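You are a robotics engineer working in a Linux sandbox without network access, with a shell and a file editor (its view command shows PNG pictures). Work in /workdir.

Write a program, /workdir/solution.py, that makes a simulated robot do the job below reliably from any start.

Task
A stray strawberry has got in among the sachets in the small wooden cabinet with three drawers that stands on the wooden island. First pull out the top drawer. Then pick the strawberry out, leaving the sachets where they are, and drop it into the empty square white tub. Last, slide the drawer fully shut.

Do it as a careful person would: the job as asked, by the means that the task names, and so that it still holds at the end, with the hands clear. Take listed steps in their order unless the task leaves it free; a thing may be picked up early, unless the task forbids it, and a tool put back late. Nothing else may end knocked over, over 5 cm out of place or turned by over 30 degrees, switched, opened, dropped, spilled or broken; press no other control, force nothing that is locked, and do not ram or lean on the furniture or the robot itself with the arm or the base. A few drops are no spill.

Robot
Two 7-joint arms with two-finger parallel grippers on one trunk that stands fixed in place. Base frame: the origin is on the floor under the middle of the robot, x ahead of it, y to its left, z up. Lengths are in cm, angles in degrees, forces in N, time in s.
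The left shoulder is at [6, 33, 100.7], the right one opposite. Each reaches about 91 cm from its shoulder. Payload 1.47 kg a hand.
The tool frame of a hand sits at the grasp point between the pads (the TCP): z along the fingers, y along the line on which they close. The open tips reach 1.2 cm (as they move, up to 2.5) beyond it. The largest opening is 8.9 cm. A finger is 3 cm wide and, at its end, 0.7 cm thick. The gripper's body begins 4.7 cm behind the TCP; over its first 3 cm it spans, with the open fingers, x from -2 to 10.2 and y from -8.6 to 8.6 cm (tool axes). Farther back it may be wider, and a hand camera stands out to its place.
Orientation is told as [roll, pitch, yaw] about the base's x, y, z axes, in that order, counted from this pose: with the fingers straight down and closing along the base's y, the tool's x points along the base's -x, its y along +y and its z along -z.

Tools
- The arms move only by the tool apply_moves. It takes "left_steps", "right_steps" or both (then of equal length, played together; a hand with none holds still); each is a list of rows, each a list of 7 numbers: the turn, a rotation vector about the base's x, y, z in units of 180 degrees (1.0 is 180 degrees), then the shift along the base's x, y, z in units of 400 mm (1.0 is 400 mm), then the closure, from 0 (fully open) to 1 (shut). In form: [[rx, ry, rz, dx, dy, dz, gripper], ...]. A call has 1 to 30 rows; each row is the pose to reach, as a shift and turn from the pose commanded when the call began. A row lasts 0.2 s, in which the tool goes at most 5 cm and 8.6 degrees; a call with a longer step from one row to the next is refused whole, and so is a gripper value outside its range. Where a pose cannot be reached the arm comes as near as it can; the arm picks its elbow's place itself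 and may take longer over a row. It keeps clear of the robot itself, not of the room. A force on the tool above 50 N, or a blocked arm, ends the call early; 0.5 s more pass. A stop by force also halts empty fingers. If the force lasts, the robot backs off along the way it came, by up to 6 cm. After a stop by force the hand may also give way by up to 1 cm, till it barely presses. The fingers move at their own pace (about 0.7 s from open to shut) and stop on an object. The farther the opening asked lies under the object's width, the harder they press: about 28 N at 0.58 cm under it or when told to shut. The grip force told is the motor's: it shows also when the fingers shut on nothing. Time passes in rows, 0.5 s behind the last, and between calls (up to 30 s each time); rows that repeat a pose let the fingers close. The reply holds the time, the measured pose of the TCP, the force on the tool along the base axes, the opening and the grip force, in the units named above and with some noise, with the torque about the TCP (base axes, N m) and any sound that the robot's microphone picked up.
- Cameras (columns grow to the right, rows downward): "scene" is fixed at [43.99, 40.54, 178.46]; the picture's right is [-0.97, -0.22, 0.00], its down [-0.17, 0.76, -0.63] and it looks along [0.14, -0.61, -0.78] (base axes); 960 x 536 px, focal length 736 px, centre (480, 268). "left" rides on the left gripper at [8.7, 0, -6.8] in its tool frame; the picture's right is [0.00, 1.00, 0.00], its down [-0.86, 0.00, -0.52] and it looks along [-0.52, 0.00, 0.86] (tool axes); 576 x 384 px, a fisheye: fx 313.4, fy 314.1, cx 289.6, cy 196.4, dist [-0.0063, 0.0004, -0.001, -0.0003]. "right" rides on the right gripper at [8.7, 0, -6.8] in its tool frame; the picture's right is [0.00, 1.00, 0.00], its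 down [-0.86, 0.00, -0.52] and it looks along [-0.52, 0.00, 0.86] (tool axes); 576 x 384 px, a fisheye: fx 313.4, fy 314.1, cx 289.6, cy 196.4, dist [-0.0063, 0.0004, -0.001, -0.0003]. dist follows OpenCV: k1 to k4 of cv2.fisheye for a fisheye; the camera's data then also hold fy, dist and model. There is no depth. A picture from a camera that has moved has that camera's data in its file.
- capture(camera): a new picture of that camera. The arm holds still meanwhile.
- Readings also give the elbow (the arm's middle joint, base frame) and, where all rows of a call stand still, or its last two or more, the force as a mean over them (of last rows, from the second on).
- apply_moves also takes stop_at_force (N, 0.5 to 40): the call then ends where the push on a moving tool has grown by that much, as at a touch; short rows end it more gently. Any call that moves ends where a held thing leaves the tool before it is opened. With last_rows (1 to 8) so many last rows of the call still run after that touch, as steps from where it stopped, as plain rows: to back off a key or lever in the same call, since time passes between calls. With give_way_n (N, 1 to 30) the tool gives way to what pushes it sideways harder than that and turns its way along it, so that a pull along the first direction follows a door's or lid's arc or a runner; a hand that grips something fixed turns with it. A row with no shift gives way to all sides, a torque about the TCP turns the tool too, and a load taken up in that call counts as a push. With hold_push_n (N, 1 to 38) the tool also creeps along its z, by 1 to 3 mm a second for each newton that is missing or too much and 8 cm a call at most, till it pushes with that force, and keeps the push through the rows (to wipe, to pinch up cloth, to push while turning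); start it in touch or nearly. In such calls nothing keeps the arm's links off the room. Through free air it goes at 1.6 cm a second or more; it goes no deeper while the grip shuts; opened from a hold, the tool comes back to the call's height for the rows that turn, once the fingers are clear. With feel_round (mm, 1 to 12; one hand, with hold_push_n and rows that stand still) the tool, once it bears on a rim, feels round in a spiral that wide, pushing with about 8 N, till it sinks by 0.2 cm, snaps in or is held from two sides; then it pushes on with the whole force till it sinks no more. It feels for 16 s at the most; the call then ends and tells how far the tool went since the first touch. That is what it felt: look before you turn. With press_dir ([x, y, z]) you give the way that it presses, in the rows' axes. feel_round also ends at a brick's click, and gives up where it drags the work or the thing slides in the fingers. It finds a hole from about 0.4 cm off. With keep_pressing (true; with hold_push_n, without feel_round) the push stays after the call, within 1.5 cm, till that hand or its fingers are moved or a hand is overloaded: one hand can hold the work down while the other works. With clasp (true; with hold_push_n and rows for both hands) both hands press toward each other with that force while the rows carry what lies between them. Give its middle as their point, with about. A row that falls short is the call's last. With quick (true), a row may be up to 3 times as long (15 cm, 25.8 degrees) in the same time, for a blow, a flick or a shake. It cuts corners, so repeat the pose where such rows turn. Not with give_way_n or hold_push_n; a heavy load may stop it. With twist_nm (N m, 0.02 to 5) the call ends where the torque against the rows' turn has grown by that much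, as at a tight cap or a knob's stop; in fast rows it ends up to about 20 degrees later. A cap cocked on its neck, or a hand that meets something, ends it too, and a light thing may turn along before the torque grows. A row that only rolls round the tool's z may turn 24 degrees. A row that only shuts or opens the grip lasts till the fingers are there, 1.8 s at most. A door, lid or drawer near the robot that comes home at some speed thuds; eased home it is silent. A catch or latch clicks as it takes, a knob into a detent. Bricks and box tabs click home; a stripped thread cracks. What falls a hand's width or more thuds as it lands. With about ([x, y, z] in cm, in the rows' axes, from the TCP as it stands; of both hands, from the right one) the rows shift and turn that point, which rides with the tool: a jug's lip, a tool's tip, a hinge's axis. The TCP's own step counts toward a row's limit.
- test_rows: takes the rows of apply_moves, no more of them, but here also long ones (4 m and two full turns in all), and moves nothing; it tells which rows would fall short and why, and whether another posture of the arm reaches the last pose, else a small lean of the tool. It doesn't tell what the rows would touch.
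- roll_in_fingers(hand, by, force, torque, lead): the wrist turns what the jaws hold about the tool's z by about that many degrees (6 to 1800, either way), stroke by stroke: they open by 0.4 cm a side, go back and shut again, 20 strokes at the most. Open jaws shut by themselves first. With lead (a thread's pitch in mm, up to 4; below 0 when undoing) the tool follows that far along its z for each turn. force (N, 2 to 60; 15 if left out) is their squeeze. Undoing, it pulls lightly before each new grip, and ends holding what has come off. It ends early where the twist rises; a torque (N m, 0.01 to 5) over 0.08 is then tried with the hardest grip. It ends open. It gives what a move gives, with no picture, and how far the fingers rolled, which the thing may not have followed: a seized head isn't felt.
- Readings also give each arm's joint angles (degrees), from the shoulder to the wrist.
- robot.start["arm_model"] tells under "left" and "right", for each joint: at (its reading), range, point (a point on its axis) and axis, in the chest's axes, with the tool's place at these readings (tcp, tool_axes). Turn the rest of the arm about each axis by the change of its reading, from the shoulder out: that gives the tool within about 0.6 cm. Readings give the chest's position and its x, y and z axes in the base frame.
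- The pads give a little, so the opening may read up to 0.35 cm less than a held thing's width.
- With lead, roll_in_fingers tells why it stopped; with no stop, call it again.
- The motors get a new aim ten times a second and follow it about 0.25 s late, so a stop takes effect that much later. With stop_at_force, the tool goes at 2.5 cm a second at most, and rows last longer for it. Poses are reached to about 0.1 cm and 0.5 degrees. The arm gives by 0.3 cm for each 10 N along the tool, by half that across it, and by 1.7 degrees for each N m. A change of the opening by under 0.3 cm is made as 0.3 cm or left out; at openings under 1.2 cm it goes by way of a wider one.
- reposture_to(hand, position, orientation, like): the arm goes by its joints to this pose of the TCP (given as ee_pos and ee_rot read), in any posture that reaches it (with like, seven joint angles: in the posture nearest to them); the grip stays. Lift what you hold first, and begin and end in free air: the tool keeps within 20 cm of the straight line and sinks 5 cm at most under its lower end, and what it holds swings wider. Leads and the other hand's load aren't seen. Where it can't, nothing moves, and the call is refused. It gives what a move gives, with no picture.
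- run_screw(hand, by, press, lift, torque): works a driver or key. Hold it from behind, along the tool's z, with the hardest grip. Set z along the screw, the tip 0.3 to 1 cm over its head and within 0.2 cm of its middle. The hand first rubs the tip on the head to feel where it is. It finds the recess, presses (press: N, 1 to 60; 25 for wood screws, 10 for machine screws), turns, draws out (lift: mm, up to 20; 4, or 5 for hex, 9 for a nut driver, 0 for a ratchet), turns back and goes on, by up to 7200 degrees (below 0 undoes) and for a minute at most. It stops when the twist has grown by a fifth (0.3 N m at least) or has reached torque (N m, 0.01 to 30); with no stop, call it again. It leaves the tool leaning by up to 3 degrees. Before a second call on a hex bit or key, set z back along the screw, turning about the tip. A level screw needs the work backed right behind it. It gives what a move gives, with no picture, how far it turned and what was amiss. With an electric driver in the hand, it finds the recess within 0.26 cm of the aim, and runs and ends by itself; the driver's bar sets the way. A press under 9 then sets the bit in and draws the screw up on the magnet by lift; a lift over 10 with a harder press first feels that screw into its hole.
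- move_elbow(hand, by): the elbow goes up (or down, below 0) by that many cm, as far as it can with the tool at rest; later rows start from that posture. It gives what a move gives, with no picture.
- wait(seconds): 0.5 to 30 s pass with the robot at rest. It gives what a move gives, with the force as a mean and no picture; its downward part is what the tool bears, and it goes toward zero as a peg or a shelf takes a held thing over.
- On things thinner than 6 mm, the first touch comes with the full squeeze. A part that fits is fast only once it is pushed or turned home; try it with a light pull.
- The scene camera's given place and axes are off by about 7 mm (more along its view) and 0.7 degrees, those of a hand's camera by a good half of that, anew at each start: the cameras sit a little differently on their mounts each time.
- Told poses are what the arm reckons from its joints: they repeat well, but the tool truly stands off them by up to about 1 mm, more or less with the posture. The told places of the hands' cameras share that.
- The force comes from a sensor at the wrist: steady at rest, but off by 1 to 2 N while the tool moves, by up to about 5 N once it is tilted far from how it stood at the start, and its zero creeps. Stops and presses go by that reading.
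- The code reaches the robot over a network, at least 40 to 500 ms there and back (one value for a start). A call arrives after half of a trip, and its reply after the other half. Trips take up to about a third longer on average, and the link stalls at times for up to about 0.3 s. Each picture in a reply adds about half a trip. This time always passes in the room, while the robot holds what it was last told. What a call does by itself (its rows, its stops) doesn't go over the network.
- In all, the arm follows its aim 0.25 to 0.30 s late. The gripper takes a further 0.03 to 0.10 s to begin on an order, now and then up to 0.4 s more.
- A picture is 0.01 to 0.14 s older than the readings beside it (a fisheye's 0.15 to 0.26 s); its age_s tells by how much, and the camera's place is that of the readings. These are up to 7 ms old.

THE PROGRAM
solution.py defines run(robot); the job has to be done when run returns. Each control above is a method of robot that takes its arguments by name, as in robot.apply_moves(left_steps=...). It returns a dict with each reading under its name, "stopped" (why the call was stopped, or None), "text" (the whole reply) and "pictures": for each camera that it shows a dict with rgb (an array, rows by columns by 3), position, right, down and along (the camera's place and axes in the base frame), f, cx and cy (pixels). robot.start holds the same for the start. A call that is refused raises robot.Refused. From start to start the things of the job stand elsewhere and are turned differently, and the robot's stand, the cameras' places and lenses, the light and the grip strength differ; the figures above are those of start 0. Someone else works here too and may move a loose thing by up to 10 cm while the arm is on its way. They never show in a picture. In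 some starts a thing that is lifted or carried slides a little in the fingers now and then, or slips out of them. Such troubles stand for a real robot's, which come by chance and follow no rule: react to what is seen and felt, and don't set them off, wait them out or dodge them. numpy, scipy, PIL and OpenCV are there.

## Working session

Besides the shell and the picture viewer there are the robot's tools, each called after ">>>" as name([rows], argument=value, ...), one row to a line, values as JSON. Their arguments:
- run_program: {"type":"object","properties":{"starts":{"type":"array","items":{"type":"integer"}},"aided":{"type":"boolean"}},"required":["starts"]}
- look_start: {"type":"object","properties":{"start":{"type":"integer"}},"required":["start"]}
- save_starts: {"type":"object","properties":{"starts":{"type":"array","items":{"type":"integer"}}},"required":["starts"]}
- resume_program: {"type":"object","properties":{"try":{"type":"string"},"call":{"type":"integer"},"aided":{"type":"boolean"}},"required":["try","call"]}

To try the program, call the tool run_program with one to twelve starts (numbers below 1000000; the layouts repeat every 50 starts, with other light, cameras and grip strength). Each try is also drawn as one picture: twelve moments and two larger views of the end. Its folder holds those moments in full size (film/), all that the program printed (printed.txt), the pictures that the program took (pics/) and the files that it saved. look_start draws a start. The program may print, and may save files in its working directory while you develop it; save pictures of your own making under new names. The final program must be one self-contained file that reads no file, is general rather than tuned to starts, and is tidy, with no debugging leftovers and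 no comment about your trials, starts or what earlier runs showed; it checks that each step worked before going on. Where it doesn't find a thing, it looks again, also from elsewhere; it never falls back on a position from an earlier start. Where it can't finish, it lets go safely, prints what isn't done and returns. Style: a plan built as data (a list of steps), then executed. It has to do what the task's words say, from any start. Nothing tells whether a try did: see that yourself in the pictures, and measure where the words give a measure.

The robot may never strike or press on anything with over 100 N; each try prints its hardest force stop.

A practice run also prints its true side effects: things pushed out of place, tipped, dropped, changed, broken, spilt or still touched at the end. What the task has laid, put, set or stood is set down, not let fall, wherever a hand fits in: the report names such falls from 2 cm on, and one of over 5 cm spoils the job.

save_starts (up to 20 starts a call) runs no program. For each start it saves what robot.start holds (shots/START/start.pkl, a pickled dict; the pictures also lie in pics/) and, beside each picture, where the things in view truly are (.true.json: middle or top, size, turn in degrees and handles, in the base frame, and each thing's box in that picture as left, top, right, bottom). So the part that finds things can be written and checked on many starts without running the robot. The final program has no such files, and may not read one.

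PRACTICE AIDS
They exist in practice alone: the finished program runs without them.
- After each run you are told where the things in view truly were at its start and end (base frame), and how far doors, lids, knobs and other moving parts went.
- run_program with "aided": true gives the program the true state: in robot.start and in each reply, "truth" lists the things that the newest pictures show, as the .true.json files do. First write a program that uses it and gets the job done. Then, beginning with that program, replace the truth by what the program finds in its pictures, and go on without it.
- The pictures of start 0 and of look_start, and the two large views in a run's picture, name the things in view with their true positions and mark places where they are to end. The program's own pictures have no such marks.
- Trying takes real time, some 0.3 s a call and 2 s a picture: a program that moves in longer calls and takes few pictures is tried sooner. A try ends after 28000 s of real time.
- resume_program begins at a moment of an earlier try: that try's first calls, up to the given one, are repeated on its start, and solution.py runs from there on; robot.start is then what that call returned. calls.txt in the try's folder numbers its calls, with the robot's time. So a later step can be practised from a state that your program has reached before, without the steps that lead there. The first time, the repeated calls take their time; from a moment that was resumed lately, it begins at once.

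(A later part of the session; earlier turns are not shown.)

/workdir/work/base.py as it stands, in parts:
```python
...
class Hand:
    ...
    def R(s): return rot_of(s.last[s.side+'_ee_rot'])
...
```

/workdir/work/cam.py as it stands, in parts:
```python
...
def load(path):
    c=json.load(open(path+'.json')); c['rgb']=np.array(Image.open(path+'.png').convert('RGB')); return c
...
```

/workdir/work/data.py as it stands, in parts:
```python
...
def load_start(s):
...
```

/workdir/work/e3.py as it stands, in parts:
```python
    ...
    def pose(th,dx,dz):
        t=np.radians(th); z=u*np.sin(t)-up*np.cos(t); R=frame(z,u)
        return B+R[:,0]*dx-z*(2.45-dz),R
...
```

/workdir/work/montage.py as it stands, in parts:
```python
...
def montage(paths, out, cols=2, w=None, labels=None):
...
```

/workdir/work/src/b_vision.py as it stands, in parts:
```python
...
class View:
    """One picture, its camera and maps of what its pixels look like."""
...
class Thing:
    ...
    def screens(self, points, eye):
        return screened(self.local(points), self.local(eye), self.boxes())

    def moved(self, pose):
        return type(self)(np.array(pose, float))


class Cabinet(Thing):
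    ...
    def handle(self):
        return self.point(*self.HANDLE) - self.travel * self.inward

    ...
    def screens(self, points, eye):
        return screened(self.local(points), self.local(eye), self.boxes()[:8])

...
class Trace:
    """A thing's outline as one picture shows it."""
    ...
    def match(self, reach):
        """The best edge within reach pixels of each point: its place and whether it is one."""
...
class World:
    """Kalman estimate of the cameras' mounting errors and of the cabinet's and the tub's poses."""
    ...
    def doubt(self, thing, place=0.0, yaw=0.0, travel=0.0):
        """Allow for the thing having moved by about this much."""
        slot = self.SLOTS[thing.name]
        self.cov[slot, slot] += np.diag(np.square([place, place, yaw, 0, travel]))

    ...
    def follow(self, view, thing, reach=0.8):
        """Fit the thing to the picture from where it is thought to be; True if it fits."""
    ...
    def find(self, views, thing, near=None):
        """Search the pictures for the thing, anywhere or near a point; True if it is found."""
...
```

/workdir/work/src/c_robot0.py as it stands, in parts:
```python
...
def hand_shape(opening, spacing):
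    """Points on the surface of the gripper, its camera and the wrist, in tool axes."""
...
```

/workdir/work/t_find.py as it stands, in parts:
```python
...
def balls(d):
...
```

```bash
cd /workdir; cat work/src/b_vision.py
```

```text
# ---------------------------------------------------------------- pictures

class View:
    """One picture, its camera and maps of what its pixels look like."""

    def __init__(self, camera, picture, robot_balls):
        self.camera = camera
        u, _, v = np.linalg.svd(np.column_stack([picture[k] for k in ("right", "down", "along")]))
        self.told_axes, self.told_eye = u @ v, np.array(picture["position"], float)
        self.focal = np.array([picture["f"], picture.get("fy", picture["f"])], float)
        self.centre = np.array([picture["cx"], picture["cy"]], float)
        self.fisheye = np.array(picture["dist"]) if picture.get("model") == "fisheye" else None
        self.correct(np.zeros(6))
        self.rgb = cv2.GaussianBlur(np.asarray(picture["rgb"], np.float32), (0, 0), 0.8)
        self.height, self.width = self.rgb.shape[:2]
        self._classify()
        self._mask(robot_balls)

    def _classify(self):
        r, g, b = np.moveaxis(self.rgb + 10.0, -1, 0)
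        light = np.log((r + g + b) / 3)
        warmth = np.log(r / b)
        bright = (light > np.median(light)) & (r < 258)
        cast = np.clip(np.percentile(warmth[bright], 8), -0.15, 0.2) if bright.any() else 0.0
        warmth -= cast
        hue = (np.log(g / b) - cast / 2) / np.maximum(warmth, 0.05)
        self.features = np.stack([light, warmth], -1)
        grey = ramp(np.abs(warmth), 0.42, 0.22)
        self.looks = {
            "plain": grey * ramp(np.abs(light - cv2.GaussianBlur(light, (0, 0), 2.5)), 0.2, 0.08),
            "pale": grey * ramp(light - np.median(light), -0.7, -0.3),
            "wood": ramp(warmth, 0.15, 0.3) * ramp(warmth, 1.4, 1.1) * ramp(hue, 0.42, 0.55),
            "coloured": 1 - grey,
            "red": ramp(np.log(r / g) - cast / 2, 0.45, 0.8) * ramp(hue, 0.26, 0.14),
        }

    def _mask(self, balls):
        free = np.ones((self.height, self.width), np.uint8)
        offset = balls[:, :3] - self.eye
        distance = np.linalg.norm(offset, axis=1)
        ahead = (offset @ self.axes[:, 2] > 0.4 * distance) & (distance > 2 * balls[:, 3])
        radii = self.focal[0] * balls[ahead, 3] / (offset[ahead] @ self.axes[:, 2]) + 3
        for (x, y), radius in zip(self.project(balls[ahead, :3]), radii):
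            cv2.circle(free, (int(x), int(y)), int(radius), 0, -1)
        free[:3], free[-3:], free[:, :3], free[:, -3:] = 0, 0, 0, 0
        self.free = free.astype(np.float32)

    def correct(self, error):
        """Apply a mounting error: a shift and a turn in the camera's own axes."""
        self.eye = self.told_eye + self.told_axes @ error[:3]
        self.axes = self.told_axes @ turn(error[3:])

    def _stretch(self, angle):
        return 1 + sum(k * angle ** (2 * n + 2) for n, k in enumerate(self.fisheye))

    def project(self, points):
        q = (points - self.eye) @ self.axes
        if self.fisheye is None:
            scale = 1 / np.maximum(q[..., 2], 1e-3)
        else:
            radius = np.hypot(q[..., 0], q[..., 1]) + 1e-9
            angle = np.minimum(np.arctan2(radius, q[..., 2]), 1.5)
            scale = angle * self._stretch(angle) / radius
        return q[..., :2] * scale[..., None] * self.focal + self.centre

    def rays(self, pixels):
        m = (np.asarray(pixels, float) - self.centre) / self.focal
        radius = np.linalg.norm(m, axis=-1, keepdims=True) + 1e-9
        if self.fisheye is None:
            angle = np.arctan(radius)
        else:
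            angle = radius
            for _ in range(5):
                angle = radius / self._stretch(angle)
        return np.concatenate([m / radius * np.sin(angle), np.cos(angle)], -1) @ self.axes.T

    def at(self, image, pixels):
        """Values of a map at the nearest pixels."""
        x = np.clip(pixels[..., 0] + 0.5, 0, self.width - 1).astype(int)
        y = np.clip(pixels[..., 1] + 0.5, 0, self.height - 1).astype(int)
        return image[y, x]

    def between(self, image, pixels):
        """Interpolated values of a map."""
        return map_coordinates(image, [pixels[..., 1], pixels[..., 0]], order=1, mode="nearest")


# ---------------------------------------------------------------- the things and their shapes

Outline = namedtuple("Outline", "points along inward look slides")


class Thing:
    """A rigid shape on the island. Its pose is x, y, yaw, lift and a drawer's travel."""

    def __init__(self, pose):
        self.pose = pose

    @staticmethod
    def place(points, poses):
        """Points of the shape in the base frame, for one pose or many."""
        poses = np.asarray(poses)[..., None, :]
        cos, sin = np.cos(np.radians(poses[..., 2])), np.sin(np.radians(poses[..., 2]))
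        x, y, z = points[..., 0], points[..., 1], points[..., 2]
        return np.stack([poses[..., 0] + cos * x - sin * y, poses[..., 1] + sin * x + cos * y,
                         ISLAND_TOP + poses[..., 3] + z], -1)

    def point(self, x, y, z):
        return self.place(np.array([[x, y, z]], float), self.pose)[0]

    def local(self, points):
        return (points - self.point(0, 0, 0)) @ turn(UP * self.yaw)

    @property
    def yaw(self):
        return float(self.pose[2])

    def distance(self, points):
        return box_distance(self.local(points), self.boxes())

    def screens(self, points, eye):
        return screened(self.local(points), self.local(eye), self.boxes())

    def moved(self, pose):
        return type(self)(np.array(pose, float))


class Cabinet(Thing):
    """Origin under the middle of the carcass's front; x points into it, y to its left."""

    name = "cabinet"
    yaw_span = 180.0
    FULL_TRAVEL = 12.0
    PITCH = 10.62
    HANDLE = (-4.45, 0.0, 26.1)
    CARCASS = box(0, 18, -10.98, 10.98, 0, 33)
    FRONT = box(-1.7, -0.37, -10.02, 10.02, 22.08, 30.85)
    TRAY = box(-0.37, 15.4, -9.54, 9.54, 22.4, 26.58)
    TRAY_WALL = 0.5
    TRAY_FLOOR = 23.1
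    SACHET_THICKNESS = 0.4

    @property
    def travel(self):
        return float(self.pose[4])

    @property
    def inward(self):
        return heading(self.yaw)

    def handle(self):
        return self.point(*self.HANDLE) - self.travel * self.inward

    def fronts(self):
        return [self.FRONT - [self.travel * (k == 0), 0, self.PITCH * k] for k in range(3)]

    def tray(self):
        return self.TRAY - [self.travel, 0, 0]

    def boxes(self, top_handle=True):
        (x0, y0, z0), (x1, y1, z1) = self.tray()
        wall = self.TRAY_WALL
        tray = [box(x0, x1, y0, y1, z0, self.TRAY_FLOOR + self.SACHET_THICKNESS),
                box(x0, x0 + wall, y0, y1, z0, z1),
                box(x0, x1, y0, y0 + wall, z0, z1), box(x0, x1, y1 - wall, y1, z0, z1)]
        x, _, z = self.HANDLE
        bow = box(x - 0.45, self.FRONT[0, 0], -4.3, 4.3, z - 0.45, z + 0.45)
        handles = [bow - [self.travel * (k == 0), 0, self.PITCH * k] for k in range(3)]
        return [self.CARCASS] + self.fronts() + tray + handles[0 if top_handle else 1:]

    def screens(self, points, eye):
        return screened(self.local(points), self.local(eye), self.boxes()[:8])

    def patches(self):
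        """Groups of points on the faces, with their look and the share that must have it."""
        top = grid([1.5, 6, 11, 16.5], [-9.5, 0, 9.5], [33])
        fronts = grid([-1.7], [-8, -5.5, 5.5, 8], [6, 16, 24, 28.5])
        fronts[fronts[:, 2] > 22, 0] -= self.travel
        beside = grid([-1.7], [-13.5, 13.5], [10, 16, 22, 28])
        return [(top, "wood", 1.0), (fronts, "pale", 1.0), (beside, "coloured", 0.5)]

    def outline(self, eye):
        """Points on those edges that stand out as seen from the eye."""
        seen_from = self.local(eye)
        parts = [(self.CARCASS, "wood", False)]
        parts += [(front, "pale", k == 0) for k, front in enumerate(self.fronts())]
        if self.travel > 4:
            parts.append((np.minimum(self.tray(), [0, 99, 99]), "pale", True))
        rows, axes = [], np.eye(3)
        for number, (corners, look, slides) in enumerate(parts):
            for a, i, j in itertools.product(range(3), (0, 1), (0, 1)):
                b, c = (a + 1) % 3, (a + 2) % 3
                normals = [axes[b] * (2 * i - 1), axes[c] * (2 * j - 1)]
                base = axes[b] * corners[i, b] + axes[c] * corners[j, c]
                facing = [(seen_from - base) @ n > 0 for n in normals]
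                length = corners[1, a] - corners[0, a]
                lid_edge = number == 0 and (a, i, j) == (1, 1, 0) and all(facing)
                if (facing[0] == facing[1] and not lid_edge) or length < 3:
                    continue
                if number == 4 and (a, j) != (0, 1):
                    continue
                inward = -normals[1 if facing[0] else 0]
                for t in np.linspace(0.7, length - 0.7, int(length / 1.3)):
                    rows.append((base + axes[a] * (corners[0, a] + t), axes[a], inward, look, slides))
        outline = Outline(*map(np.array, zip(*rows)))
        shown = ~screened(outline.points, seen_from, [part[0] for part in parts])
        return Outline(*(column[shown] for column in outline))


class Tub(Thing):
    """Origin under its middle."""

    name = "tub"
    yaw_span = 90.0
    HALF = np.array([5.9, 6.4])
    HEIGHT = 10.0
    FLOOR = 0.5
    RIM = 0.7
    CORNER = 2.0
    TAPER = 1.15

    def boxes(self):
        (x, y), wall, top = self.HALF, self.RIM + 0.3, self.HEIGHT
        return [box(-x, x, -y, wall - y, 0, top), box(-x, x, y - wall, y, 0, top),
                box(-x, wall - x, -y, y, 0, top), box(x - wall, x, -y, y, 0, top)]

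    def ring(self, inset, height, count):
        """Points on the straight parts of a ring round the tub, and their outward normals."""
        points, normals = [], []
        for axis, sign in itertools.product((0, 1), (-1, 1)):
            reach = self.HALF[1 - axis] - self.CORNER
            for t in np.linspace(-reach, reach, count):
                normal = np.eye(3)[axis] * sign
                points.append(normal * (self.HALF[axis] - inset) + np.eye(3)[1 - axis] * t + UP * height)
                normals.append(normal)
        return np.array(points), np.array(normals)

    def patches(self):
        return [(grid([-3, 0, 3], [-3.3, 0, 3.3], [self.HEIGHT]), "plain", 1.0),
                (self.ring(2.0, self.HEIGHT, 4)[0], "plain", 0.9),
                (self.ring(0.5, self.HEIGHT, 3)[0], "pale", 0.7),
                (self.ring(-1.8, self.HEIGHT, 3)[0], "coloured", 0.5)]

    def outline(self, eye):
        seen_from = self.local(eye)
        outer, out = self.ring(0, self.HEIGHT, 9)
        inner, _ = self.ring(self.RIM, self.HEIGHT, 9)
        foot, _ = self.ring(self.TAPER, 0, 9)
        far = np.sum((seen_from - outer) * out, 1) < 0
        leaning = unit(out - UP * self.TAPER / self.HEIGHT)
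        wall_shows = np.sum((seen_from - outer) * leaning, 1) > 0
        points = np.vstack([outer[~wall_shows], inner[~far], foot[wall_shows]])
        normals = np.vstack([out[~wall_shows], out[~far], out[wall_shows]])
        inward = np.vstack([-out[~wall_shows], out[~far], np.tile(UP, (wall_shows.sum(), 1))])
        return Outline(points, np.cross(UP, normals), inward, np.full(len(points), "pale"),
                       np.zeros(len(points), bool))


# ---------------------------------------------------------------- finding and following them

Hit = namedtuple("Hit", "pose merit view")


class Trace:
    """A thing's outline as one picture shows it."""

    def __init__(self, view, thing, screens):
        self.view, self.thing = view, thing
        outline = thing.outline(view.eye)
        points = thing.place(outline.points, thing.pose)
        self.total = len(points)
        shown = view.at(view.free, view.project(points)) > 0
        for other in screens:
            shown &= ~other.screens(points, view.eye)
        self.outline = outline = Outline(*(column[shown] for column in outline))
        self.count = int(shown.sum())
        self.pixels = self.project(thing.pose)
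        step = [view.project(thing.place(outline.points + 0.1 * way, thing.pose)) - self.pixels
                for way in (outline.along, outline.inward)]
        self.along = unit(step[0])
        self.inward = self.along[:, ::-1] * [-1, 1]
        self.inward *= np.where(np.sum(self.inward * step[1], 1) < 0, -1, 1)[:, None]
        self.scale = view.focal[0] / np.linalg.norm(points[shown] - view.eye, axis=1)

    def project(self, poses):
        poses = np.asarray(poses)
        slid = (poses[..., 4:] - self.thing.pose[4]) * self.outline.slides
        points = self.outline.points - slid[..., None] * [1, 0, 0]
        return self.view.project(self.thing.place(points, poses))

    def right_look(self, pixels):
        """How far the pixels (outline points along the last axis) look like the thing."""
        view = self.view
        return np.where(self.outline.look == "wood", view.at(view.looks["wood"], pixels),
                        view.at(view.looks["pale"], pixels))

    def contrast(self, poses, width):
        """For each pose, how strongly the outline's points lie on edges about that wide."""
        view, pixels, total = self.view, self.project(poses), 0.0
        for share in (0.4, 1.0):
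            step = self.inward * np.maximum(share * width * self.scale, 1.5 * share + 0.5)[:, None]
            jump = view.at(view.features, pixels + step) - view.at(view.features, pixels - step)
            total += np.tanh(np.linalg.norm(jump, axis=-1) / 0.3) * self.right_look(pixels + step)
        return total.sum(-1) / 2

    def match(self, reach):
        """The best edge within reach pixels of each point: its place and whether it is one."""
        view = self.view
        offsets = np.arange(-reach - 1, reach + 1.01, 0.25)
        line = self.pixels + offsets[:, None, None] * self.inward
        band = line + np.array([-1.5, 0, 1.5])[:, None, None, None] * self.along
        profile = np.stack([view.between(view.rgb[..., k], band).mean(0) for k in range(3)], -1)
        jump = np.linalg.norm(profile[8:] - profile[:-8], axis=-1)
        level = np.maximum(profile[8:], profile[:-8]).mean(-1) + 40
        offsets, line = offsets[4:-4], line[4:-4]
        fitting = 0.25 + 0.75 * self.right_look(line + 2.5 * self.inward)
        peak = np.zeros(jump.shape, bool)
        peak[1:-1] = (jump[1:-1] >= jump[:-2]) & (jump[1:-1] > jump[2:])
        strength = peak * fitting * np.tanh(jump / level / 0.5)
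        best = np.argmax(strength * np.exp(-0.4 * (offsets[:, None] / reach) ** 2), 0)
        each = np.arange(self.count)
        return line[best, each], strength[best, each] > 0.2


def search(view, thing, poses, screens):
    """The poses, among those given or near them, that fit the picture best, with their merits."""
    rough = np.ones(len(poses))
    for points, look, share in thing.patches():
        live = np.flatnonzero(rough > 0.2)
        image = view.looks[look] * view.free + 0.45 * (1 - view.free)
        for chunk in np.array_split(live, len(live) // 20000 + 1):
            found = view.at(image, view.project(thing.place(points, poses[chunk]))).mean(1)
            rough[chunk] *= np.minimum(found / share, 1.0) + 0.1 * found * (share < 1)
    hits = []
    for _ in range(30):
        if rough.max() < 0.25:
            break
        pose = poses[np.argmax(rough)]
        prior = min(rough.max(), 1.0)
        rough[(np.linalg.norm(poses[:, :2] - pose[:2], axis=1) < 3.1)
              & (np.abs(wrap(poses[:, 2] - pose[2])) < 20)] = 0
        for width in (2.0, 1.2, 0.6, 0.3):
            trace = Trace(view, thing.moved(pose), screens)
            if trace.count < 15:
                break
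            steps = np.arange(-2, 3) * width
            near = pose + grid(0.5 * steps, 0.5 * steps, 3.5 * steps, [0], [0])
            scores = trace.contrast(near, width)
            pose = near[np.argmax(scores)]
        else:
            merit = np.sqrt(prior) * scores.max() / (0.6 * trace.count + 0.4 * trace.total)
            hits.append(Hit(pose, merit, view))
    return hits


class World:
    """Kalman estimate of the cameras' mounting errors and of the cabinet's and the tub's poses."""

    SLOTS = {"scene": slice(0, 6), "left": slice(6, 12), "right": slice(12, 18),
             "cabinet": slice(18, 23), "tub": slice(23, 28)}

    def __init__(self):
        self.mean = np.zeros(28)
        self.cov = np.diag(np.square([0.7, 0.7, 1.0] + [0.7] * 3 + [0.4] * 12
                                     + [2, 2, 5, 0.1, 0.1] + [2, 2, 5, 0.1, 0.01]))
        self.cabinet = Cabinet(self.mean[self.SLOTS["cabinet"]])
        self.tub = Tub(self.mean[self.SLOTS["tub"]])
        self.found = []

    def doubt(self, thing, place=0.0, yaw=0.0, travel=0.0):
        """Allow for the thing having moved by about this much."""
        slot = self.SLOTS[thing.name]
        self.cov[slot, slot] += np.diag(np.square([place, place, yaw, 0, travel]))

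    def screens(self, thing):
        return [other for other in self.found if other is not thing]

    def adopt(self, view):
        view.correct(self.mean[self.SLOTS[view.camera]])

    def follow(self, view, thing, reach=0.8):
        """Fit the thing to the picture from where it is thought to be; True if it fits."""
        kept = self.mean.copy()
        information = np.linalg.inv(self.cov)
        used = np.r_[self.SLOTS[view.camera], self.SLOTS[thing.name]]
        for shrink in (1.0, 0.7, 0.45, 0.3, 0.2):
            self.adopt(view)
            trace = Trace(view, thing.moved(thing.pose), self.screens(thing))
            if trace.count < 12:
                fits = False
                break
            pixels = max(2.0, shrink * reach * np.median(trace.scale))
            edges, real = trace.match(pixels)

            def misfit(values):
                view.correct(values[:6])
                return np.sum((trace.project(values[6:]) - edges) * trace.inward, 1)

            for _ in range(3):
                miss = misfit(self.mean[used])
                slope = np.zeros((trace.count, len(self.mean)))
                for index, nudge in zip(used, 0.01 * np.eye(len(used))):
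                    slope[:, index] = (misfit(self.mean[used] + nudge) - miss) / 0.01
                weight = real / (1 + (miss / (0.35 * pixels)) ** 2) / 1.5 ** 2
                total = information + slope.T @ (weight[:, None] * slope)
                pull = slope.T @ (weight * miss) + information @ (self.mean - kept)
                self.mean -= np.linalg.solve(total, pull)
            good = real & (np.abs(misfit(self.mean[used])) < 1.3)
            fits = good.mean() > 0.55
        self.last_fit = (trace.count, round(float(good.mean()), 2) if trace.count >= 12 else 0)  # DEV
        if fits:
            self.cov = np.linalg.inv(total)
        else:
            self.mean[:] = kept
        self.adopt(view)
        return fits

    def find(self, views, thing, near=None):
        """Search the pictures for the thing, anywhere or near a point; True if it is found."""
        centre, span, step = ([55, 0], [70, 115], 2.0) if near is None else (near, [14, 14], 1.5)
        poses = grid(*[np.arange(c - s, c + s, step) for c, s in zip(centre, span)],
                     np.arange(-thing.yaw_span, thing.yaw_span, 12.0), [thing.pose[3]], [thing.pose[4]])
        poses = poses[np.hypot(poses[:, 0], poses[:, 1]) > 30]
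        if thing is self.cabinet:
            poses = poses[np.abs(wrap(poses[:, 2] - bearing(poses.T))) < 75]
        for view in views:
            self.adopt(view)
        hits = [search(view, thing, poses, self.screens(thing)) for view in views]

        def votes(hit):
            return hit.merit + sum(max((other.merit ** 2 for other in seen
                                        if np.linalg.norm(other.pose[:2] - hit.pose[:2]) < 3), default=0)
                                   for seen in hits)

        likely = sorted((hit for seen in hits for hit in seen if hit.merit > 0.42), key=votes, reverse=True)
        self.last_merits = [round(float(x), 2) for x in (likely[0].merit, votes(likely[0]), *max([(votes(h), h.merit) for seen in hits for h in seen if np.linalg.norm(h.pose[:2] - likely[0].pose[:2]) > 4], default=(0, 0)))] if likely else []  # DEV
        for pose, _, view in likely[:3]:
            kept = self.mean.copy(), self.cov.copy()
            thing.pose[:] = pose
            self.doubt(thing, place=2.0, yaw=5.0)
            if self.follow(view, thing):
                if thing not in self.found:
                    self.found.append(thing)
                return True
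            self.mean[:], self.cov = kept
        return False
```

```bash
cd /workdir/work; cat kin.py cam.py data.py montage.py base.py t_find.py; cat e3.py
```

```text
import numpy as np
from scipy.spatial.transform import Rotation as Rot
def rod(a,t):
    K=np.array([[0,-a[2],a[1]],[a[2],0,-a[0]],[-a[1],a[0],0]]); return np.eye(3)+np.sin(t)*K+(1-np.cos(t))*K@K
class Arm:
    def __init__(s,start,side):
        m=start['arm_model'][side]; C=np.array(start['chest axes']).T; c=np.array(start['chest position'])
        s.at=np.array(m['at']); s.lim=np.array(m['range']); s.pt=np.array(m['point'])@C.T+c
        s.ax=np.array(m['axis'])@C.T; s.ax/=np.linalg.norm(s.ax,axis=1)[:,None]
        s.tcp=C@m['tcp']+c; s.R=C@np.array(m['tool_axes']).T
    def fk(s,q):
        R=np.eye(3); t=np.zeros(3); P=[];A=[]
        for i in range(7):
            P.append(R@s.pt[i]+t); A.append(R@s.ax[i])
            Ri=rod(s.ax[i],np.radians(q[i]-s.at[i])); t=t+R@(s.pt[i]-Ri@s.pt[i]); R=R@Ri
        return R@s.tcp+t,R@s.R,np.array(P),np.array(A)
    def ik(s,p,R,q,it=60):
        q=np.array(q,float)
        for _ in range(it):
            p1,R1,P,A=s.fk(q)
            e=np.r_[p-p1,20*Rot.from_matrix(R@R1.T).as_rotvec()]
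            if np.linalg.norm(e)<0.02: break
            J=np.vstack([np.cross(A,p1-P).T,20*A.T])
            dq=np.degrees(J.T@np.linalg.solve(J@J.T+0.5*np.eye(6),e)); dq*=min(1,10/np.abs(dq).max())
            q=np.clip(q+dq,s.lim[:,0]+1,s.lim[:,1]-1)
        return q,np.linalg.norm(e)
import numpy as np, cv2, json
from PIL import Image
from scipy.spatial.transform import Rotation as Rot
def load(path):
    c=json.load(open(path+'.json')); c['rgb']=np.array(Image.open(path+'.png').convert('RGB')); return c
class Cam:
    def __init__(s,c,err=np.zeros(6)):
        s.c=c; A=np.column_stack([c['right'],c['down'],c['along']]); U,_,V=np.linalg.svd(A); A=U@V
        s.pos=np.array(c['position'])+A@err[:3]; s.A=A@Rot.from_rotvec(err[3:],degrees=True).as_matrix()
        s.f=np.array([c['f'],c.get('fy',c['f'])]); s.cc=np.array([c['cx'],c['cy']]); s.k=c.get('dist') if c.get('model')=='fisheye' else None
    def proj(s,P):
        q=(np.asarray(P,float)-s.pos)@s.A
        if s.k is None: return q[...,:2]/q[...,2:]*s.f+s.cc
        r=np.hypot(q[...,0],q[...,1])+1e-9; t=np.arctan2(r,q[...,2]); k=s.k
        td=t*(1+k[0]*t**2+k[1]*t**4+k[2]*t**6+k[3]*t**8)
        return q[...,:2]*(td/r)[...,None]*s.f+s.cc
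    def ray(s,uv):
        m=(np.asarray(uv,float)-s.cc)/s.f
        if s.k is None: d=np.concatenate([m,np.ones(m.shape[:-1]+(1,))],-1)
        else:
            td=np.linalg.norm(m,axis=-1)+1e-9; t=td.copy(); k=s.k
            for _ in range(6): t=td/(1+k[0]*t**2+k[1]*t**4+k[2]*t**6+k[3]*t**8)
            d=np.concatenate([m*(np.sin(t)/td)[...,None],np.cos(t)[...,None]],-1)
        d=d@s.A.T; return d/np.linalg.norm(d,axis=-1,keepdims=True)
def box_edges(lo,hi):
    E=[]
    for a in range(3):
        b,c=(a+1)%3,(a+2)%3
        for x in (lo[b],hi[b]):
            for y in (lo[c],hi[c]):
                p=np.zeros(3);q=np.zeros(3);p[a]=lo[a];q[a]=hi[a];p[b]=q[b]=x;p[c]=q[c]=y;E.append((p,q))
    return E
def draw(img,cam,edges,col,S=2,off=(0,0)):
    for p,q in edges:
        uv=cam.proj(np.linspace(p,q,25))
        cv2.polylines(img,[np.round(((uv-off+0.5)*S-0.5)*16).astype(np.int32)],False,col,1,cv2.LINE_AA,4)
import pickle,json,numpy as np,os
def starts(): return sorted(int(s) for s in os.listdir('/workdir/shots'))
def load_start(s):
    d=pickle.load(open(f'/workdir/shots/{s}/start.pkl','rb')); th={}
    for c in ['scene','left','right']:
        for t in json.load(open(f'/workdir/shots/{s}/pics/000_{c}.true.json'))['things']: th.setdefault(t['name'],t)
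    dr=th['sweetener drawer']; a=-np.array(dr['axis']); h=np.array(dr['handles'][0])
    yaw=np.degrees(np.arctan2(a[1],a[0])); a/=np.linalg.norm(a)
    cab=np.r_[(h+4.45*a)[:2],yaw]; t=th['plastic tub']
    return d,cab,np.r_[t['centre'][:2],t['yaw']]
import sys
from PIL import Image, ImageDraw
def montage(paths, out, cols=2, w=None, labels=None):
    ims=[Image.open(p).convert('RGB') if isinstance(p,str) else Image.fromarray(p) for p in paths]
    if w: ims=[i.resize((w,int(i.height*w/i.width)),Image.LANCZOS) for i in ims]
    W=max(i.width for i in ims);H=max(i.height for i in ims)
    rows=(len(ims)+cols-1)//cols
    M=Image.new('RGB',(W*cols,H*rows))
    for k,i in enumerate(ims):
        M.paste(i,((k%cols)*W,(k//cols)*H))
        d=ImageDraw.Draw(M); t=str(labels[k] if labels else k)
        d.rectangle([(k%cols)*W,(k//cols)*H,(k%cols)*W+8+6*len(t),(k//cols)*H+13],fill='black')
        d.text(((k%cols)*W+3,(k//cols)*H+1),t,fill='yellow')
    M.save(out)
import numpy as np, cv2, pickle
from scipy.spatial.transform import Rotation as Rot
R0=np.diag([-1.,1.,-1.])
def unit(v): v=np.asarray(v,float); return v/np.linalg.norm(v)
def rot_of(rpy): return Rot.from_euler('xyz',rpy,degrees=True).as_matrix()@R0
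def rpy_of(R): return Rot.from_matrix(R@R0.T).as_euler('xyz',degrees=True)
def frame(z,x):
    z=unit(z); x=np.asarray(x,float); x=unit(x-z*(x@z)); return np.column_stack([x,np.cross(z,x),z])
class Hand:
    def __init__(s,robot,side):
        s.r=robot; s.side=side; s.last=robot.start; s.grip=0.
    @property
    def p(s): return np.array(s.last[s.side+'_ee_pos'],float)
    @property
    def R(s): return rot_of(s.last[s.side+'_ee_rot'])
    def rows(s,p,R,grip,step=4.0,turn=7.5):
        d=np.asarray(p)-s.p; w=Rot.from_matrix(R@s.R.T).as_rotvec(degrees=True)
        n=max(1,int(np.ceil(max(np.linalg.norm(d)/step,np.linalg.norm(w)/turn))))
        return [[*(w*k/n/180),*(d*k/n/40),grip] for k in range(1,n+1)]
    def go(s,p,R=None,grip=None,step=4.0,turn=7.5,**kw):
        R=s.R if R is None else R
        if grip is not None: s.grip=grip
        while True:
            rows=s.rows(p,R,s.grip,step,turn)
            s.last=s.r.apply_moves(**{s.side+'_steps':[[float(x) for x in r] for r in rows[:30]]},**kw)
            if len(rows)<=30 or s.last['stopped']: break
        print('go',np.round(p,1),np.round(rpy_of(R)),'->',s.last[s.side+'_ee_pos'],s.last[s.side+'_ee_rot'],s.last['stopped'],s.last[s.side+'_joint angles'],s.last[s.side+'_force'],s.last[s.side+'_grip_width'],list(s.last.get('pictures',{})))
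        return s.last

    def roll(s,deg):
        n=int(np.ceil(abs(deg)/20)); z=s.R[:,2]
        s.last=s.r.apply_moves(**{s.side+'_steps':[[*map(float,z*deg*k/n/180),0,0,0,s.grip] for k in range(1,n+1)]})
        print('roll',s.last[s.side+'_ee_rot'],s.last[s.side+'_joint angles'],s.last['stopped'])
import sys,time
from data import *
src=''.join(open(f'/workdir/work/src/{n}.py').read() for n in ('a_head','b_vision','c_robot0')); exec(src)
from kin import Arm as K
def balls(d):
    out=[]
    for side in ('left','right'):
        p,R,P,A=K(d,side).fk(d[side+'_joint angles'])
        for a,b,r in ((P[0],P[3],7.5),(P[3],P[5],6.5),(P[5],P[6],6),(P[6],p-9*R[:,2],5)):
            out.append(np.c_[np.linspace(a,b,10),np.full(10,r)])
        h=hand_shape(d[side+'_grip_width'],0.8); h=h[(h[:,2]>-8)&(h[:,0]<5)]
        out.append(np.c_[h@R.T+p,np.full(len(h),0.5)])
    return np.vstack(out)
if __name__=='__main__':
  for s in (list(map(int,sys.argv[1:])) or starts()):
    d,cab,tub=load_start(s); b=balls(d); t=time.time()
    views=[View(c,d['pictures'][c],b) for c in ('scene','left','right')]
    w=World(); ok=w.find(views,w.cabinet); m=w.last_merits; f=getattr(w,'last_fit',0); e=w.cabinet.pose[:3]-cab
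    ok2=w.find(views,w.tub); e2=w.tub.pose[:3]-tub; e2[2]=(e2[2]+90)%180-90
    print(s,ok,m,f,e.round(1),'|',ok2,w.last_merits,w.last_fit,e2.round(1),round(time.time()-t,1),'BAD' if not(ok and ok2) or np.abs(e[:2]).max()>3 or np.abs(e2[:2]).max()>3 else '',flush=True)
def run(robot):
    H=Hand(robot,'right'); up=np.array([0,0,1.])
    yaw=np.radians(0.77); u=np.array([np.cos(yaw),np.sin(yaw),0]); v=np.cross(up,u)
    B=np.array([69.2,-7.5,112.45]); edge=np.array([76.8,-7.36,118.83])+u*(-0.38-11.97)
    def pose(th,dx,dz):
        t=np.radians(th); z=u*np.sin(t)-up*np.cos(t); R=frame(z,u)
        return B+R[:,0]*dx-z*(2.45-dz),R
    H.grip=0.45
    for th,lift in ((20,0.3),(24,0.6),(27,1.6),(27,2.4)):
        p,R=pose(th,1.8,0.3); p=p+up*lift
        H.go(p-R[:,2]*3,R); H.go(p,R,step=1,stop_at_force=2)
        r=H.go(H.p-u*2.0,R,step=0.1,stop_at_force=1.5)
        print('   edge in tool frame',(H.R.T@(edge-H.p)).round(2),r['right_force'])
        H.go(H.p+u*1.0+up*.5,R,step=.5)
    p,R=pose(20,0.6,0.55)
    H.go(p-R[:,2]*4,R); r=H.go(p,R,step=0.5,stop_at_force=2); robot.capture(camera='right')
    for w in (4.2,3.8,3.5,3.2,2.9,2.6):
        r=H.go(H.p,R,grip=1-w/8.88); print('   w',w,r['right_grip_width'],r['right_grasp_force'])
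    robot.capture(camera='right')
    r=H.go(p-R[:,2]*10,R,step=1.5); print(r['text']); robot.capture(camera='right')
    for rows in ([[0,0,0,1.0*k/5,0,0,H.grip] for k in range(1,6)],[[0,0,-k*.2,0,0,0,H.grip] for k in range(1,8)]):
        t=robot.test_rows(right_steps=rows); print({k:x for k,x in t.items() if k not in('truth',)})
    t=np.radians(50); R=frame(unit(u*np.sin(t)-up*np.cos(t)),up)
    H.go([58,8,125],R); robot.capture(camera='right')
    H.go([55,9,108],R); robot.capture(camera='right')
    t=np.radians(65); a=unit([1,-.1,0]); R=frame(unit(a*np.sin(t)-up*np.cos(t)),up)
    H.go([65.5,5,102],R,step=1,stop_at_force=3); robot.capture(camera='right')
    r=H.go(H.p,R,grip=0.45); print(r['text']); robot.capture(camera='right'); robot.capture(camera='scene')
    H.go([55,9,108],R); robot.capture(camera='right')
```

View /workdir/start0/pics/000_scene.png

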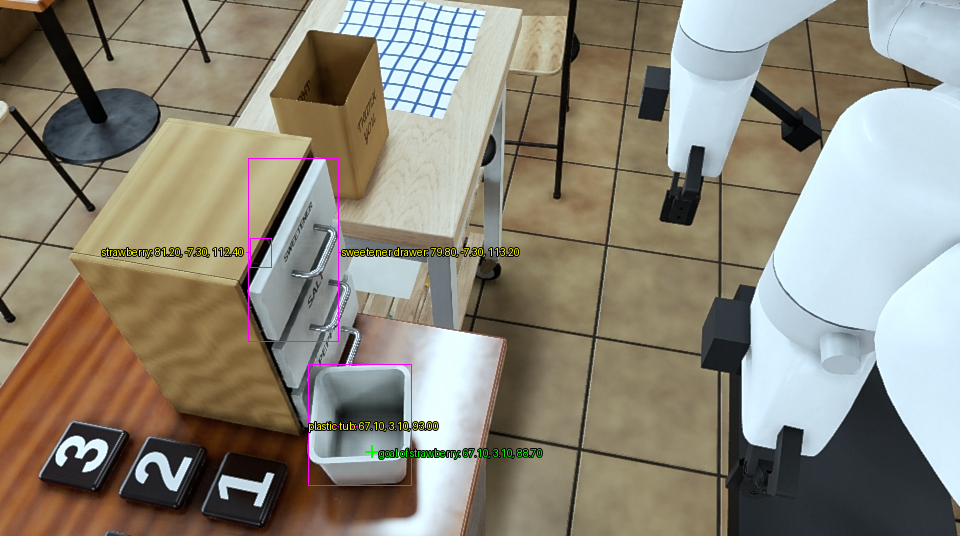

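```bash
cd /workdir; ls runs runs/005_start0 runs/005_start0/pics; cat runs/005_start0/printed.txt | cut -c1-260 | tail -50; cd work; python3 -c "
from data import *
for s in range(30):
    d,cab,tub=load_start(s)
    print(s,cab.round(1),tub.round(1),d['left_ee_pos'],d['right_ee_pos'],d['chest position'])
d,cab,tub=load_start(0)
print(d['arm_model']['right'])
"
```

```text
runs:
003_start0
004_start0
005_start0

runs/005_start0:
calls.txt
film
film.png
pics
printed.txt
solution.py

runs/005_start0/pics:
087_right.json
087_right.png
095_right.json
095_right.png
098_right.json
098_right.png
102_right.json
102_right.png
104_right.json
104_right.png
107_right.json
107_right.png
109_right.json
109_right.png
110_scene.json
110_scene.png
112_right.json
112_right.png
go [ 65.7  -7.5 123.8] [   0.   20. -179.] -> [67.05, -7.64, 119.85] [-0.1, 20.1, -179.4] None [29.1, 43.4, -15.3, 20.7, 4.2, 97.8, 20.3] [-0.2, 0.2, -0.2] 2.83 []
time_s: 121.3
left_ee_pos: [24.8, 31.73, 128.38]
left_ee_rot: [0.0, 0.0, -0.1]
left_force: [-0.1, 0.1, 0.2]
left_wrist_torque: [0.0, -0.03, -0.01]
left_grip_width: 8.88
left_grasp_force: 0.1
left_joint angles: [57.0, -41.1, -17.8, 90.7, -14.9, 128.1, -145.9]
left_elbow: [-1.11, 46.9, 126.09]
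right_ee_pos: [67.05, -7.64, 119.85]
right_ee_rot: [-0.1, 20.1, -179.4]
right_force: [-0.2, 0.2, -0.2]
right_wrist_torque: [-0.02, -0.03, -0.01]
right_grip_width: 2.83
right_grasp_force: 8.2
right_joint angles: [29.1, 43.4, -15.3, 20.7, 4.2, 97.8, 20.3]
right_elbow: [27.51, -22.6, 118.49]
right hand out of reach, approached as far as the arm can: row 5 (row 5: the arm is stretched; short by 1.3 cm and 0.0 degrees)
right joints allow a turn about the tool's z of: [160.0, -200.0]
chest position: [-0.0, 0.02, 100.72]
chest axes: [[1.0, 0.0, 0.0], [0.0, 1.0, 0.0], [0.0, 0.0, 1.0]]
{'stopped': None, 'text': 'right hand would fall short: row 1, 2, 3, 4, 5 (row 1: the arm is stretched; short by 7.9 cm and 0.0 degrees; no clear posture reaches the last pose from here)', 'right hand would fall short': 'row 1, 2, 3, 4, 5 (row 1: the arm is st
{'stopped': None, 'text': 'right hand would fall short: row 1, 2, 3, 4, 5, 6, 7 (row 1: the arm is stretched; short by 0.1 cm and 33.0 degrees; no clear posture reaches the last pose from here; it does with the tool turned by [9.0, -27.0, -10.0] degrees about 
go [ 58   8 125] [   0.   50. -179.] -> [57.95, 8.07, 125.0] [-0.1, 50.0, -179.1] None [60.5, 14.3, -15.3, 72.9, -35.0, 59.6, 54.8] [-0.5, 0.2, -0.2] 2.83 []
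go [ 55   9 108] [   0.   50. -179.] -> [55.04, 8.97, 108.0] [-0.1, 50.0, -179.2] None [63.0, 10.6, -15.3, 102.0, -51.4, 42.5, 79.4] [-0.4, -0.2, 0.3] 2.81 []
go [ 65.5   5.  102. ] [  0.  65. 174.] -> [65.56, 4.96, 102.01] [0.2, 64.9, 174.4] None [60.7, 25.4, -24.5, 97.3, -77.2, 34.0, 107.2] [-0.5, -0.5, -0.3] 2.81 []
go [ 65.6   5.  102. ] [  0.  65. 174.] -> [65.51, 4.99, 102.01] [0.2, 64.9, 174.4] None [60.7, 25.3, -24.4, 97.3, -77.2, 34.1, 107.2] [-0.4, -0.3, -0.4] 4.88 []
time_s: 134.6
left_ee_pos: [24.8, 31.73, 128.38]
left_ee_rot: [0.0, 0.0, -0.1]
left_force: [0.0, 0.1, 0.0]
left_wrist_torque: [-0.03, -0.01, -0.01]
left_grip_width: 8.88
left_grasp_force: 0.0
left_joint angles: [57.0, -41.1, -17.8, 90.7, -14.9, 128.1, -145.9]
left_elbow: [-1.11, 46.9, 126.09]
right_ee_pos: [65.51, 4.99, 102.01]
right_ee_rot: [0.2, 64.9, 174.4]
right_force: [-0.4, -0.3, -0.4]
right_wrist_torque: [0.03, -0.09, 0.05]
right_grip_width: 4.88
right_grasp_force: 0.1
right_joint angles: [60.7, 25.3, -24.4, 97.3, -77.2, 34.1, 107.2]
right_elbow: [16.11, -19.3, 125.1]
right joints allow a turn about the tool's z of: [70.0, -280.0]
chest position: [-0.0, 0.02, 100.72]
chest axes: [[1.0, 0.0, 0.0], [0.0, 1.0, 0.0], [0.0, 0.0, 1.0]]
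heard: thud
go [ 55   9 108] [  0.  65. 174.] -> [54.98, 8.99, 108.1] [0.1, 64.9, 174.4] None [70.6, 12.8, -18.8, 103.8, -73.4, 50.1, 103.7] [-0.7, 0.3, -0.7] 4.88 []
0 [76.7 -7.4  0.6] [67.1  3.1 15. ] [29.78, 11.72, 128.38] [35.72, -16.08, 125.2] [-0.0, 0.02, 100.72]
1 [78.8 -3.1  5.8] [ 61.   -1.4 -94. ] [29.18, 13.3, 131.52] [35.61, -16.21, 125.13] [-0.01, 0.01, 100.7]
2 [75.  -8.7 -0. ] [65.9  0.2 97. ] [30.35, 10.23, 125.22] [28.18, -15.16, 129.08] [0.0, -0.02, 100.72]
3 [78.7  0.4  2.9] [56.7 12.9 -7. ] [36.5, 14.07, 125.21] [30.91, -8.46, 125.16] [0.01, -0.02, 100.71]
4 [ 79.5 -19.1  -5.7] [  58.2    9.8 -175. ] [31.34, 6.68, 125.18] [26.49, -17.99, 129.83] [0.01, 0.01, 100.7]
5 [85.3  4.8  6.3] [  59.6   42.  -127. ] [27.65, 16.17, 125.2] [31.23, -7.14, 125.18] [-0.01, -0.01, 100.71]
6 [90.6 -7.   1.1] [ 68.8  26.  -74. ] [28.83, 13.95, 128.88] [29.59, -12.28, 131.28] [0.02, 0.01, 100.7]
7 [ 73.1 -16.8  -5.1] [ 55.1   1.5 128. ] [30.82, 8.94, 125.13] [32.58, -21.77, 125.2] [0.01, 0.01, 100.73]
8 [80.9  1.9  6.3] [ 54.9  11.8 -99. ] [35.8, 15.82, 125.2] [30.87, -8.44, 125.25] [-0.0, -0.01, 100.69]
9 [71.6  2.7  2.9] [ 60.5   7.7 -89. ] [28.93, 13.8, 128.18] [35.55, -16.41, 125.2] [0.02, -0.01, 100.69]
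10 [74.7 -9.6 -4. ] [ 55.3 -13.5  73. ] [31.58, 5.61, 125.27] [32.0, -22.54, 125.2] [0.01, 0.01, 100.7]
11 [ 63.5 -64.3 -39.7] [ 43.5 -48.  123. ] [31.82, -3.96, 125.17] [15.24, -60.87, 132.14] [-0.02, 0.03, 100.71]
12 [ 79.2 -11.    3.4] [ 61.5  27.5 115. ] [30.67, 9.17, 125.18] [30.26, -10.49, 125.22] [0.0, 0.0, 100.69]
13 [70.5 -1.6  2.3] [56.8 -7.3 42. ] [30.4, 10.17, 125.25] [35.31, -16.95, 125.2] [-0.01, 0.01, 100.69]
14 [ 81.1 -21.   -6.9] [54.5 -4.8 71. ] [31.4, 6.47, 125.16] [25.53, -19.36, 132.44] [-0.01, -0.0, 100.72]
15 [ 70.3 -21.7  -5.7] [ 58.2   1.4 164. ] [31.31, 6.55, 125.18] [33.15, -20.8, 125.21] [-0.0, -0.01, 100.7]
16 [79.6 -4.7  1.1] [  57.1   -4.5 -149. ] [36.77, 13.52, 125.15] [35.33, -16.88, 125.21] [-0.02, 0.02, 100.71]
17 [74.5 -7.5 -4.6] [ 57.7   5.3 -12. ] [30.38, 10.23, 125.2] [27.97, -15.68, 130.82] [-0.01, 0.0, 100.7]
18 [79.9 -9.5  1.7] [ 57.5  10.6 100. ] [30.72, 9.18, 129.19] [33.62, -20.2, 125.18] [0.02, -0.01, 100.69]
19 [70.  -5.9 -0. ] [ 54.7   3.1 105. ] [30.05, 10.8, 127.99] [34.85, -17.83, 125.21] [0.0, -0.01, 100.71]
20 [80.1 -2.9  1.7] [  53.7   26.  -143. ] [36.24, 14.84, 125.2] [35.48, -16.41, 125.15] [0.01, 0.0, 100.7]
21 [ 55.4 -71.3 -49.5] [ 58.6 -30.8 -55. ] [31.7, -4.64, 125.22] [15.29, -60.89, 125.2] [0.0, -0.01, 100.71]
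22 [ 78.2 -14.3  -4. ] [  63.8  -13.6 -136. ] [31.46, 6.1, 127.59] [26.77, -17.57, 131.24] [0.0, -0.0, 100.69]
23 [ 73.8 -14.   -1.1] [  56.5  -14.5 -132. ] [31.52, 5.7, 125.18] [27.65, -16.27, 130.27] [-0.01, -0.0, 100.7]
24 [ 74.  -19.2  -6.9] [ 63.   14.4 -20. ] [31.04, 7.98, 125.29] [34.74, -18.21, 125.23] [0.02, 0.02, 100.7]
25 [77.4 -1.7  4. ] [ 61.6  -3.6 -25. ] [35.95, 15.49, 125.2] [36.88, -13.18, 125.19] [-0.01, -0.02, 100.68]
26 [76.2 -7.8  4.6] [  63.6   -4.3 -117. ] [36.66, 13.77, 125.23] [29.04, -13.53, 128.08] [-0.01, -0.0, 100.7]
27 [ 69.2 -10.   -0. ] [56.2 16.3  2. ] [30.73, 9.06, 125.18] [35.3, -16.89, 125.19] [-0.0, -0.01, 100.7]
28 [ 83.  -15.5  -5.1] [53.7  8.1 26. ] [31.49, 5.73, 125.22] [28.38, -14.85, 130.45] [0.02, 0.01, 100.69]
29 [74.2 -2.5 -2.9] [65.7 18.  71. ] [35.4, 16.76, 125.16] [36.07, -15.16, 125.22] [0.0, 0.01, 100.72]
{'at': [69.21, -17.98, -27.83, 83.89, -8.95, 111.9, -140.82], 'range': [[-175.0, 175.0], [-116.0, 118.0], [-175.0, 175.0], [-3.0, 181.0], [-175.0, 175.0], [-95.0, 178.0], [-175.0, 175.0]], 'point': [[6.0, -33.0, 0.0], [6.0, -33.0, 0.0], [2.79, -41.46, 27.87], [6.65, -38.2, 29.3], [29.83, -20.85, 49.17], [29.83, -20.85, 49.17], [35.72, -16.05, 39.47]], 'axis': [[0.0, 0.0, 1.0], [-0.9349, 0.355, 0.0], [-0.1096, -0.2886, 0.9512], [-0.6691, 0.729, 0.1441], [0.7192, 0.5864, 0.3726], [-0.6319, 0.7751, -0.0002], [-0.0001, -0.0004, -1.0]], 'slides': [False, False, False, False, False, False, False], 'tcp': [35.72, -16.06, 24.49], 'tool_axes': [[-1.0, -0.0001, 0.0001], [-0.0001, 1.0, -0.0004], [-0.0001, -0.0004, -1.0]]}
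```

```bash
cd /workdir/work; cat > t_follow.py <<'E'
import sys,time,pickle
from data import *
src=''.join(open(f'/workdir/work/src/{n}.py').read() for n in ('a_head','b_vision','c_robot0')); exec(src)
from t_find import balls
from cam import load
from montage import montage
def hb(p,R,w):
    h=hand_shape(w,0.8); h=h[(h[:,2]>-8)&(h[:,0]<5)]
    return np.c_[h@R.T+p,np.full(len(h),0.5)]
def ov(view,w):
    im=np.clip(view.rgb,0,255).astype(np.uint8).copy(); im=(im*(0.6+0.4*view.free[...,None])).astype(np.uint8)
    for th in w.found:
        t=Trace(view,th.moved(th.pose),w.screens(th))
        if t.count:
            e,real=t.match(3.0)
            for p,q,r in zip(t.pixels,e,real):
                good=r and np.linalg.norm(p-q)<1.3
                cv2.circle(im,(int(p[0]*16),int(p[1]*16)),24,(0,255,0) if good else (255,0,255),-1,cv2.LINE_AA,4)
    return im
if __name__=='__main__':
    d,cab,tub=load_start(0); b=balls(d)
    views=[View(c,d['pictures'][c],b) for c in ('scene','left','right')]
    w=World(); w.find(views,w.cabinet); w.find(views,w.tub)
    print(w.cabinet.pose.round(2),w.tub.pose.round(2))
    S=pickle.load(open('/workdir/runs/004_start0/shots.pkl','rb'))
    ims=[]
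    for s in S:
        dr=[t for t in s['truth'] if t['name']=='sweetener drawer']
        h=dr[0]['handles'][0] if dr else None
        if s['cam']!='right': print(s['cam'],h); continue
        if h is not None and h[0]<65 and w.cabinet.travel<5:
            w.cabinet.pose[4]=12; w.doubt(w.cabinet,0.2,0.3,0.4)
        v=View(s['cam'],s['pic'],hb(s['p'],s['R'],s['w']))
        t=time.time(); ok=w.follow(v,w.cabinet); f=w.last_fit; ok2=w.follow(v,w.tub)
        print(ok,f,ok2,w.last_fit,w.cabinet.pose.round(2),w.cabinet.handle().round(2),h,w.tub.pose[:3].round(1),w.mean[12:18].round(2),np.sqrt(np.diag(w.cov))[18:23].round(2),round(time.time()-t,2))
        ims.append(ov(v,w))
    montage(ims[:12],'z.png',3)
E
python3 t_follow.py
```

```text
[ 7.737e+01 -7.520e+00  1.270e+00 -1.000e-02 -8.000e-02] [6.751e+01 2.890e+00 1.583e+01 1.000e-02 0.000e+00]
scene [72.3, -7.4, 114.1]
scene [72.3, -7.4, 114.1]
scene [72.3, -7.4, 114.1]
scene [72.3, -7.4, 114.1]
scene [72.3, -7.4, 114.1]
True (159, 0.93) True (19, 0.89) [ 7.705e+01 -7.590e+00  9.700e-01 -3.000e-02 -7.000e-02] [ 72.67  -7.67 114.07] [72.3, -7.4, 114.1] [67.2  2.9 15.5] [-0.02 -0.22  0.04  0.22  0.07 -0.23] [0.36 0.41 0.44 0.08 0.04] 0.04
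True (198, 0.92) True (31, 0.77) [ 7.691e+01 -7.380e+00  1.030e+00 -4.000e-02 -8.000e-02] [ 72.54  -7.46 114.06] [72.3, -7.4, 114.1] [67.1  3.1 15.7] [ 0.14 -0.27 -0.14  0.13  0.15 -0.25] [0.13 0.03 0.29 0.07 0.04] 0.05
True (164, 0.81) True (43, 0.93) [ 7.681e+01 -7.390e+00  7.500e-01 -3.000e-02 -6.000e-02] [ 72.42  -7.45 114.07] [72.3, -7.4, 114.1] [67.   3.1 15.4] [ 0.11 -0.45 -0.3  -0.18  0.1  -0.19] [0.13 0.02 0.22 0.07 0.04] 0.04
True (209, 0.85) True (22, 0.95) [ 7.694e+01 -7.390e+00  6.500e-01 -1.100e-01 -7.000e-02] [ 72.56  -7.44 113.99] [72.3, -7.4, 114.1] [67.2  3.1 15.3] [ 0.1  -0.62 -0.2  -0.31  0.09 -0.13] [0.07 0.02 0.16 0.04 0.03] 0.05
True (176, 0.7) True (26, 0.65) [ 7.683e+01 -7.380e+00  7.500e-01 -5.000e-02 -8.000e-02] [ 72.46  -7.44 114.05] [72.3, -7.4, 114.1] [67.   3.1 15.4] [ 0.1  -0.59 -0.33 -0.36  0.12 -0.22] [0.06 0.02 0.14 0.03 0.03] 0.04
True (156, 0.77) True (16, 1.0) [ 7.681e+01 -7.370e+00  7.100e-01 -4.000e-02 -7.000e-02] [ 72.43  -7.42 114.06] [72.3, -7.4, 114.1] [67.   3.1 15.3] [ 0.02 -0.56 -0.34 -0.33  0.23 -0.21] [0.05 0.02 0.12 0.02 0.02] 0.04
True (115, 0.8) False (11, 0) [ 7.681e+01 -7.360e+00  6.900e-01 -4.000e-02 -6.000e-02] [ 72.42  -7.41 114.06] [72.3, -7.4, 114.1] [67.   3.1 15.2] [-0.04 -0.54 -0.33 -0.31  0.31 -0.19] [0.05 0.01 0.11 0.02 0.02] 0.03
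True (85, 0.67) False (0, 0) [ 7.681e+01 -7.360e+00  7.200e-01 -4.000e-02 -4.000e-02] [ 72.41  -7.41 114.06] [72.3, -7.4, 114.1] [67.   3.1 15.3] [-0.05 -0.51 -0.3  -0.25  0.32 -0.2 ] [0.05 0.01 0.1  0.02 0.02] 0.03
True (93, 0.82) True (17, 1.0) [ 7.689e+01 -7.340e+00  6.900e-01 -4.000e-02  1.190e+01] [ 60.54  -7.53 114.06] [60.3, -7.6, 114.1] [67.   3.1 15.3] [-0.05 -0.51 -0.3  -0.25  0.31 -0.21] [0.06 0.04 0.16 0.02 0.06] 0.04
scene [60.3, -7.6, 114.1]
True (145, 0.8) True (31, 0.77) [ 7.686e+01 -7.350e+00  7.000e-01 -4.000e-02  1.193e+01] [ 60.48  -7.55 114.06] [60.3, -7.6, 114.1] [67.   3.1 15.2] [-0.04 -0.49 -0.32 -0.24  0.3  -0.21] [0.06 0.02 0.12 0.02 0.05] 0.04
True (116, 0.87) True (23, 0.87) [ 7.684e+01 -7.340e+00  7.000e-01 -4.000e-02  1.195e+01] [ 60.44  -7.54 114.06] [60.3, -7.6, 114.1] [67.   3.1 15.2] [-0.04 -0.5  -0.33 -0.25  0.3  -0.21] [0.06 0.02 0.1  0.02 0.04] 0.04
True (80, 0.91) True (13, 0.85) [ 7.679e+01 -7.340e+00  7.000e-01 -3.000e-02  1.193e+01] [ 60.42  -7.54 114.07] [60.3, -7.6, 114.1] [67.   3.1 15.2] [-0.03 -0.49 -0.35 -0.26  0.29 -0.21] [0.04 0.02 0.09 0.02 0.03] 0.04
True (65, 0.95) False (5, 0) [ 7.673e+01 -7.340e+00  7.000e-01 -1.000e-02  1.191e+01] [ 60.37  -7.54 114.09] [60.3, -7.6, 114.1] [67.   3.1 15.2] [-0.02 -0.48 -0.38 -0.27  0.26 -0.22] [0.03 0.01 0.08 0.01 0.03] 0.03
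scene [60.3, -7.6, 114.1]
True (101, 0.96) False (0, 0) [ 7.672e+01 -7.350e+00  6.900e-01 -1.000e-02  1.190e+01] [ 60.37  -7.54 114.09] [60.3, -7.6, 114.1] [67.   3.1 15.2] [-0.01 -0.48 -0.38 -0.27  0.26 -0.22] [0.03 0.01 0.07 0.01 0.02] 0.03
True (63, 0.86) False (0, 0) [ 7.671e+01 -7.350e+00  7.300e-01 -1.000e-02  1.190e+01] [ 60.36  -7.55 114.09] [60.3, -7.6, 114.1] [67.   3.1 15.2] [-0.01 -0.48 -0.39 -0.27  0.25 -0.22] [0.02 0.01 0.06 0.01 0.02] 0.03
scene [60.3, -7.6, 114.1]
```

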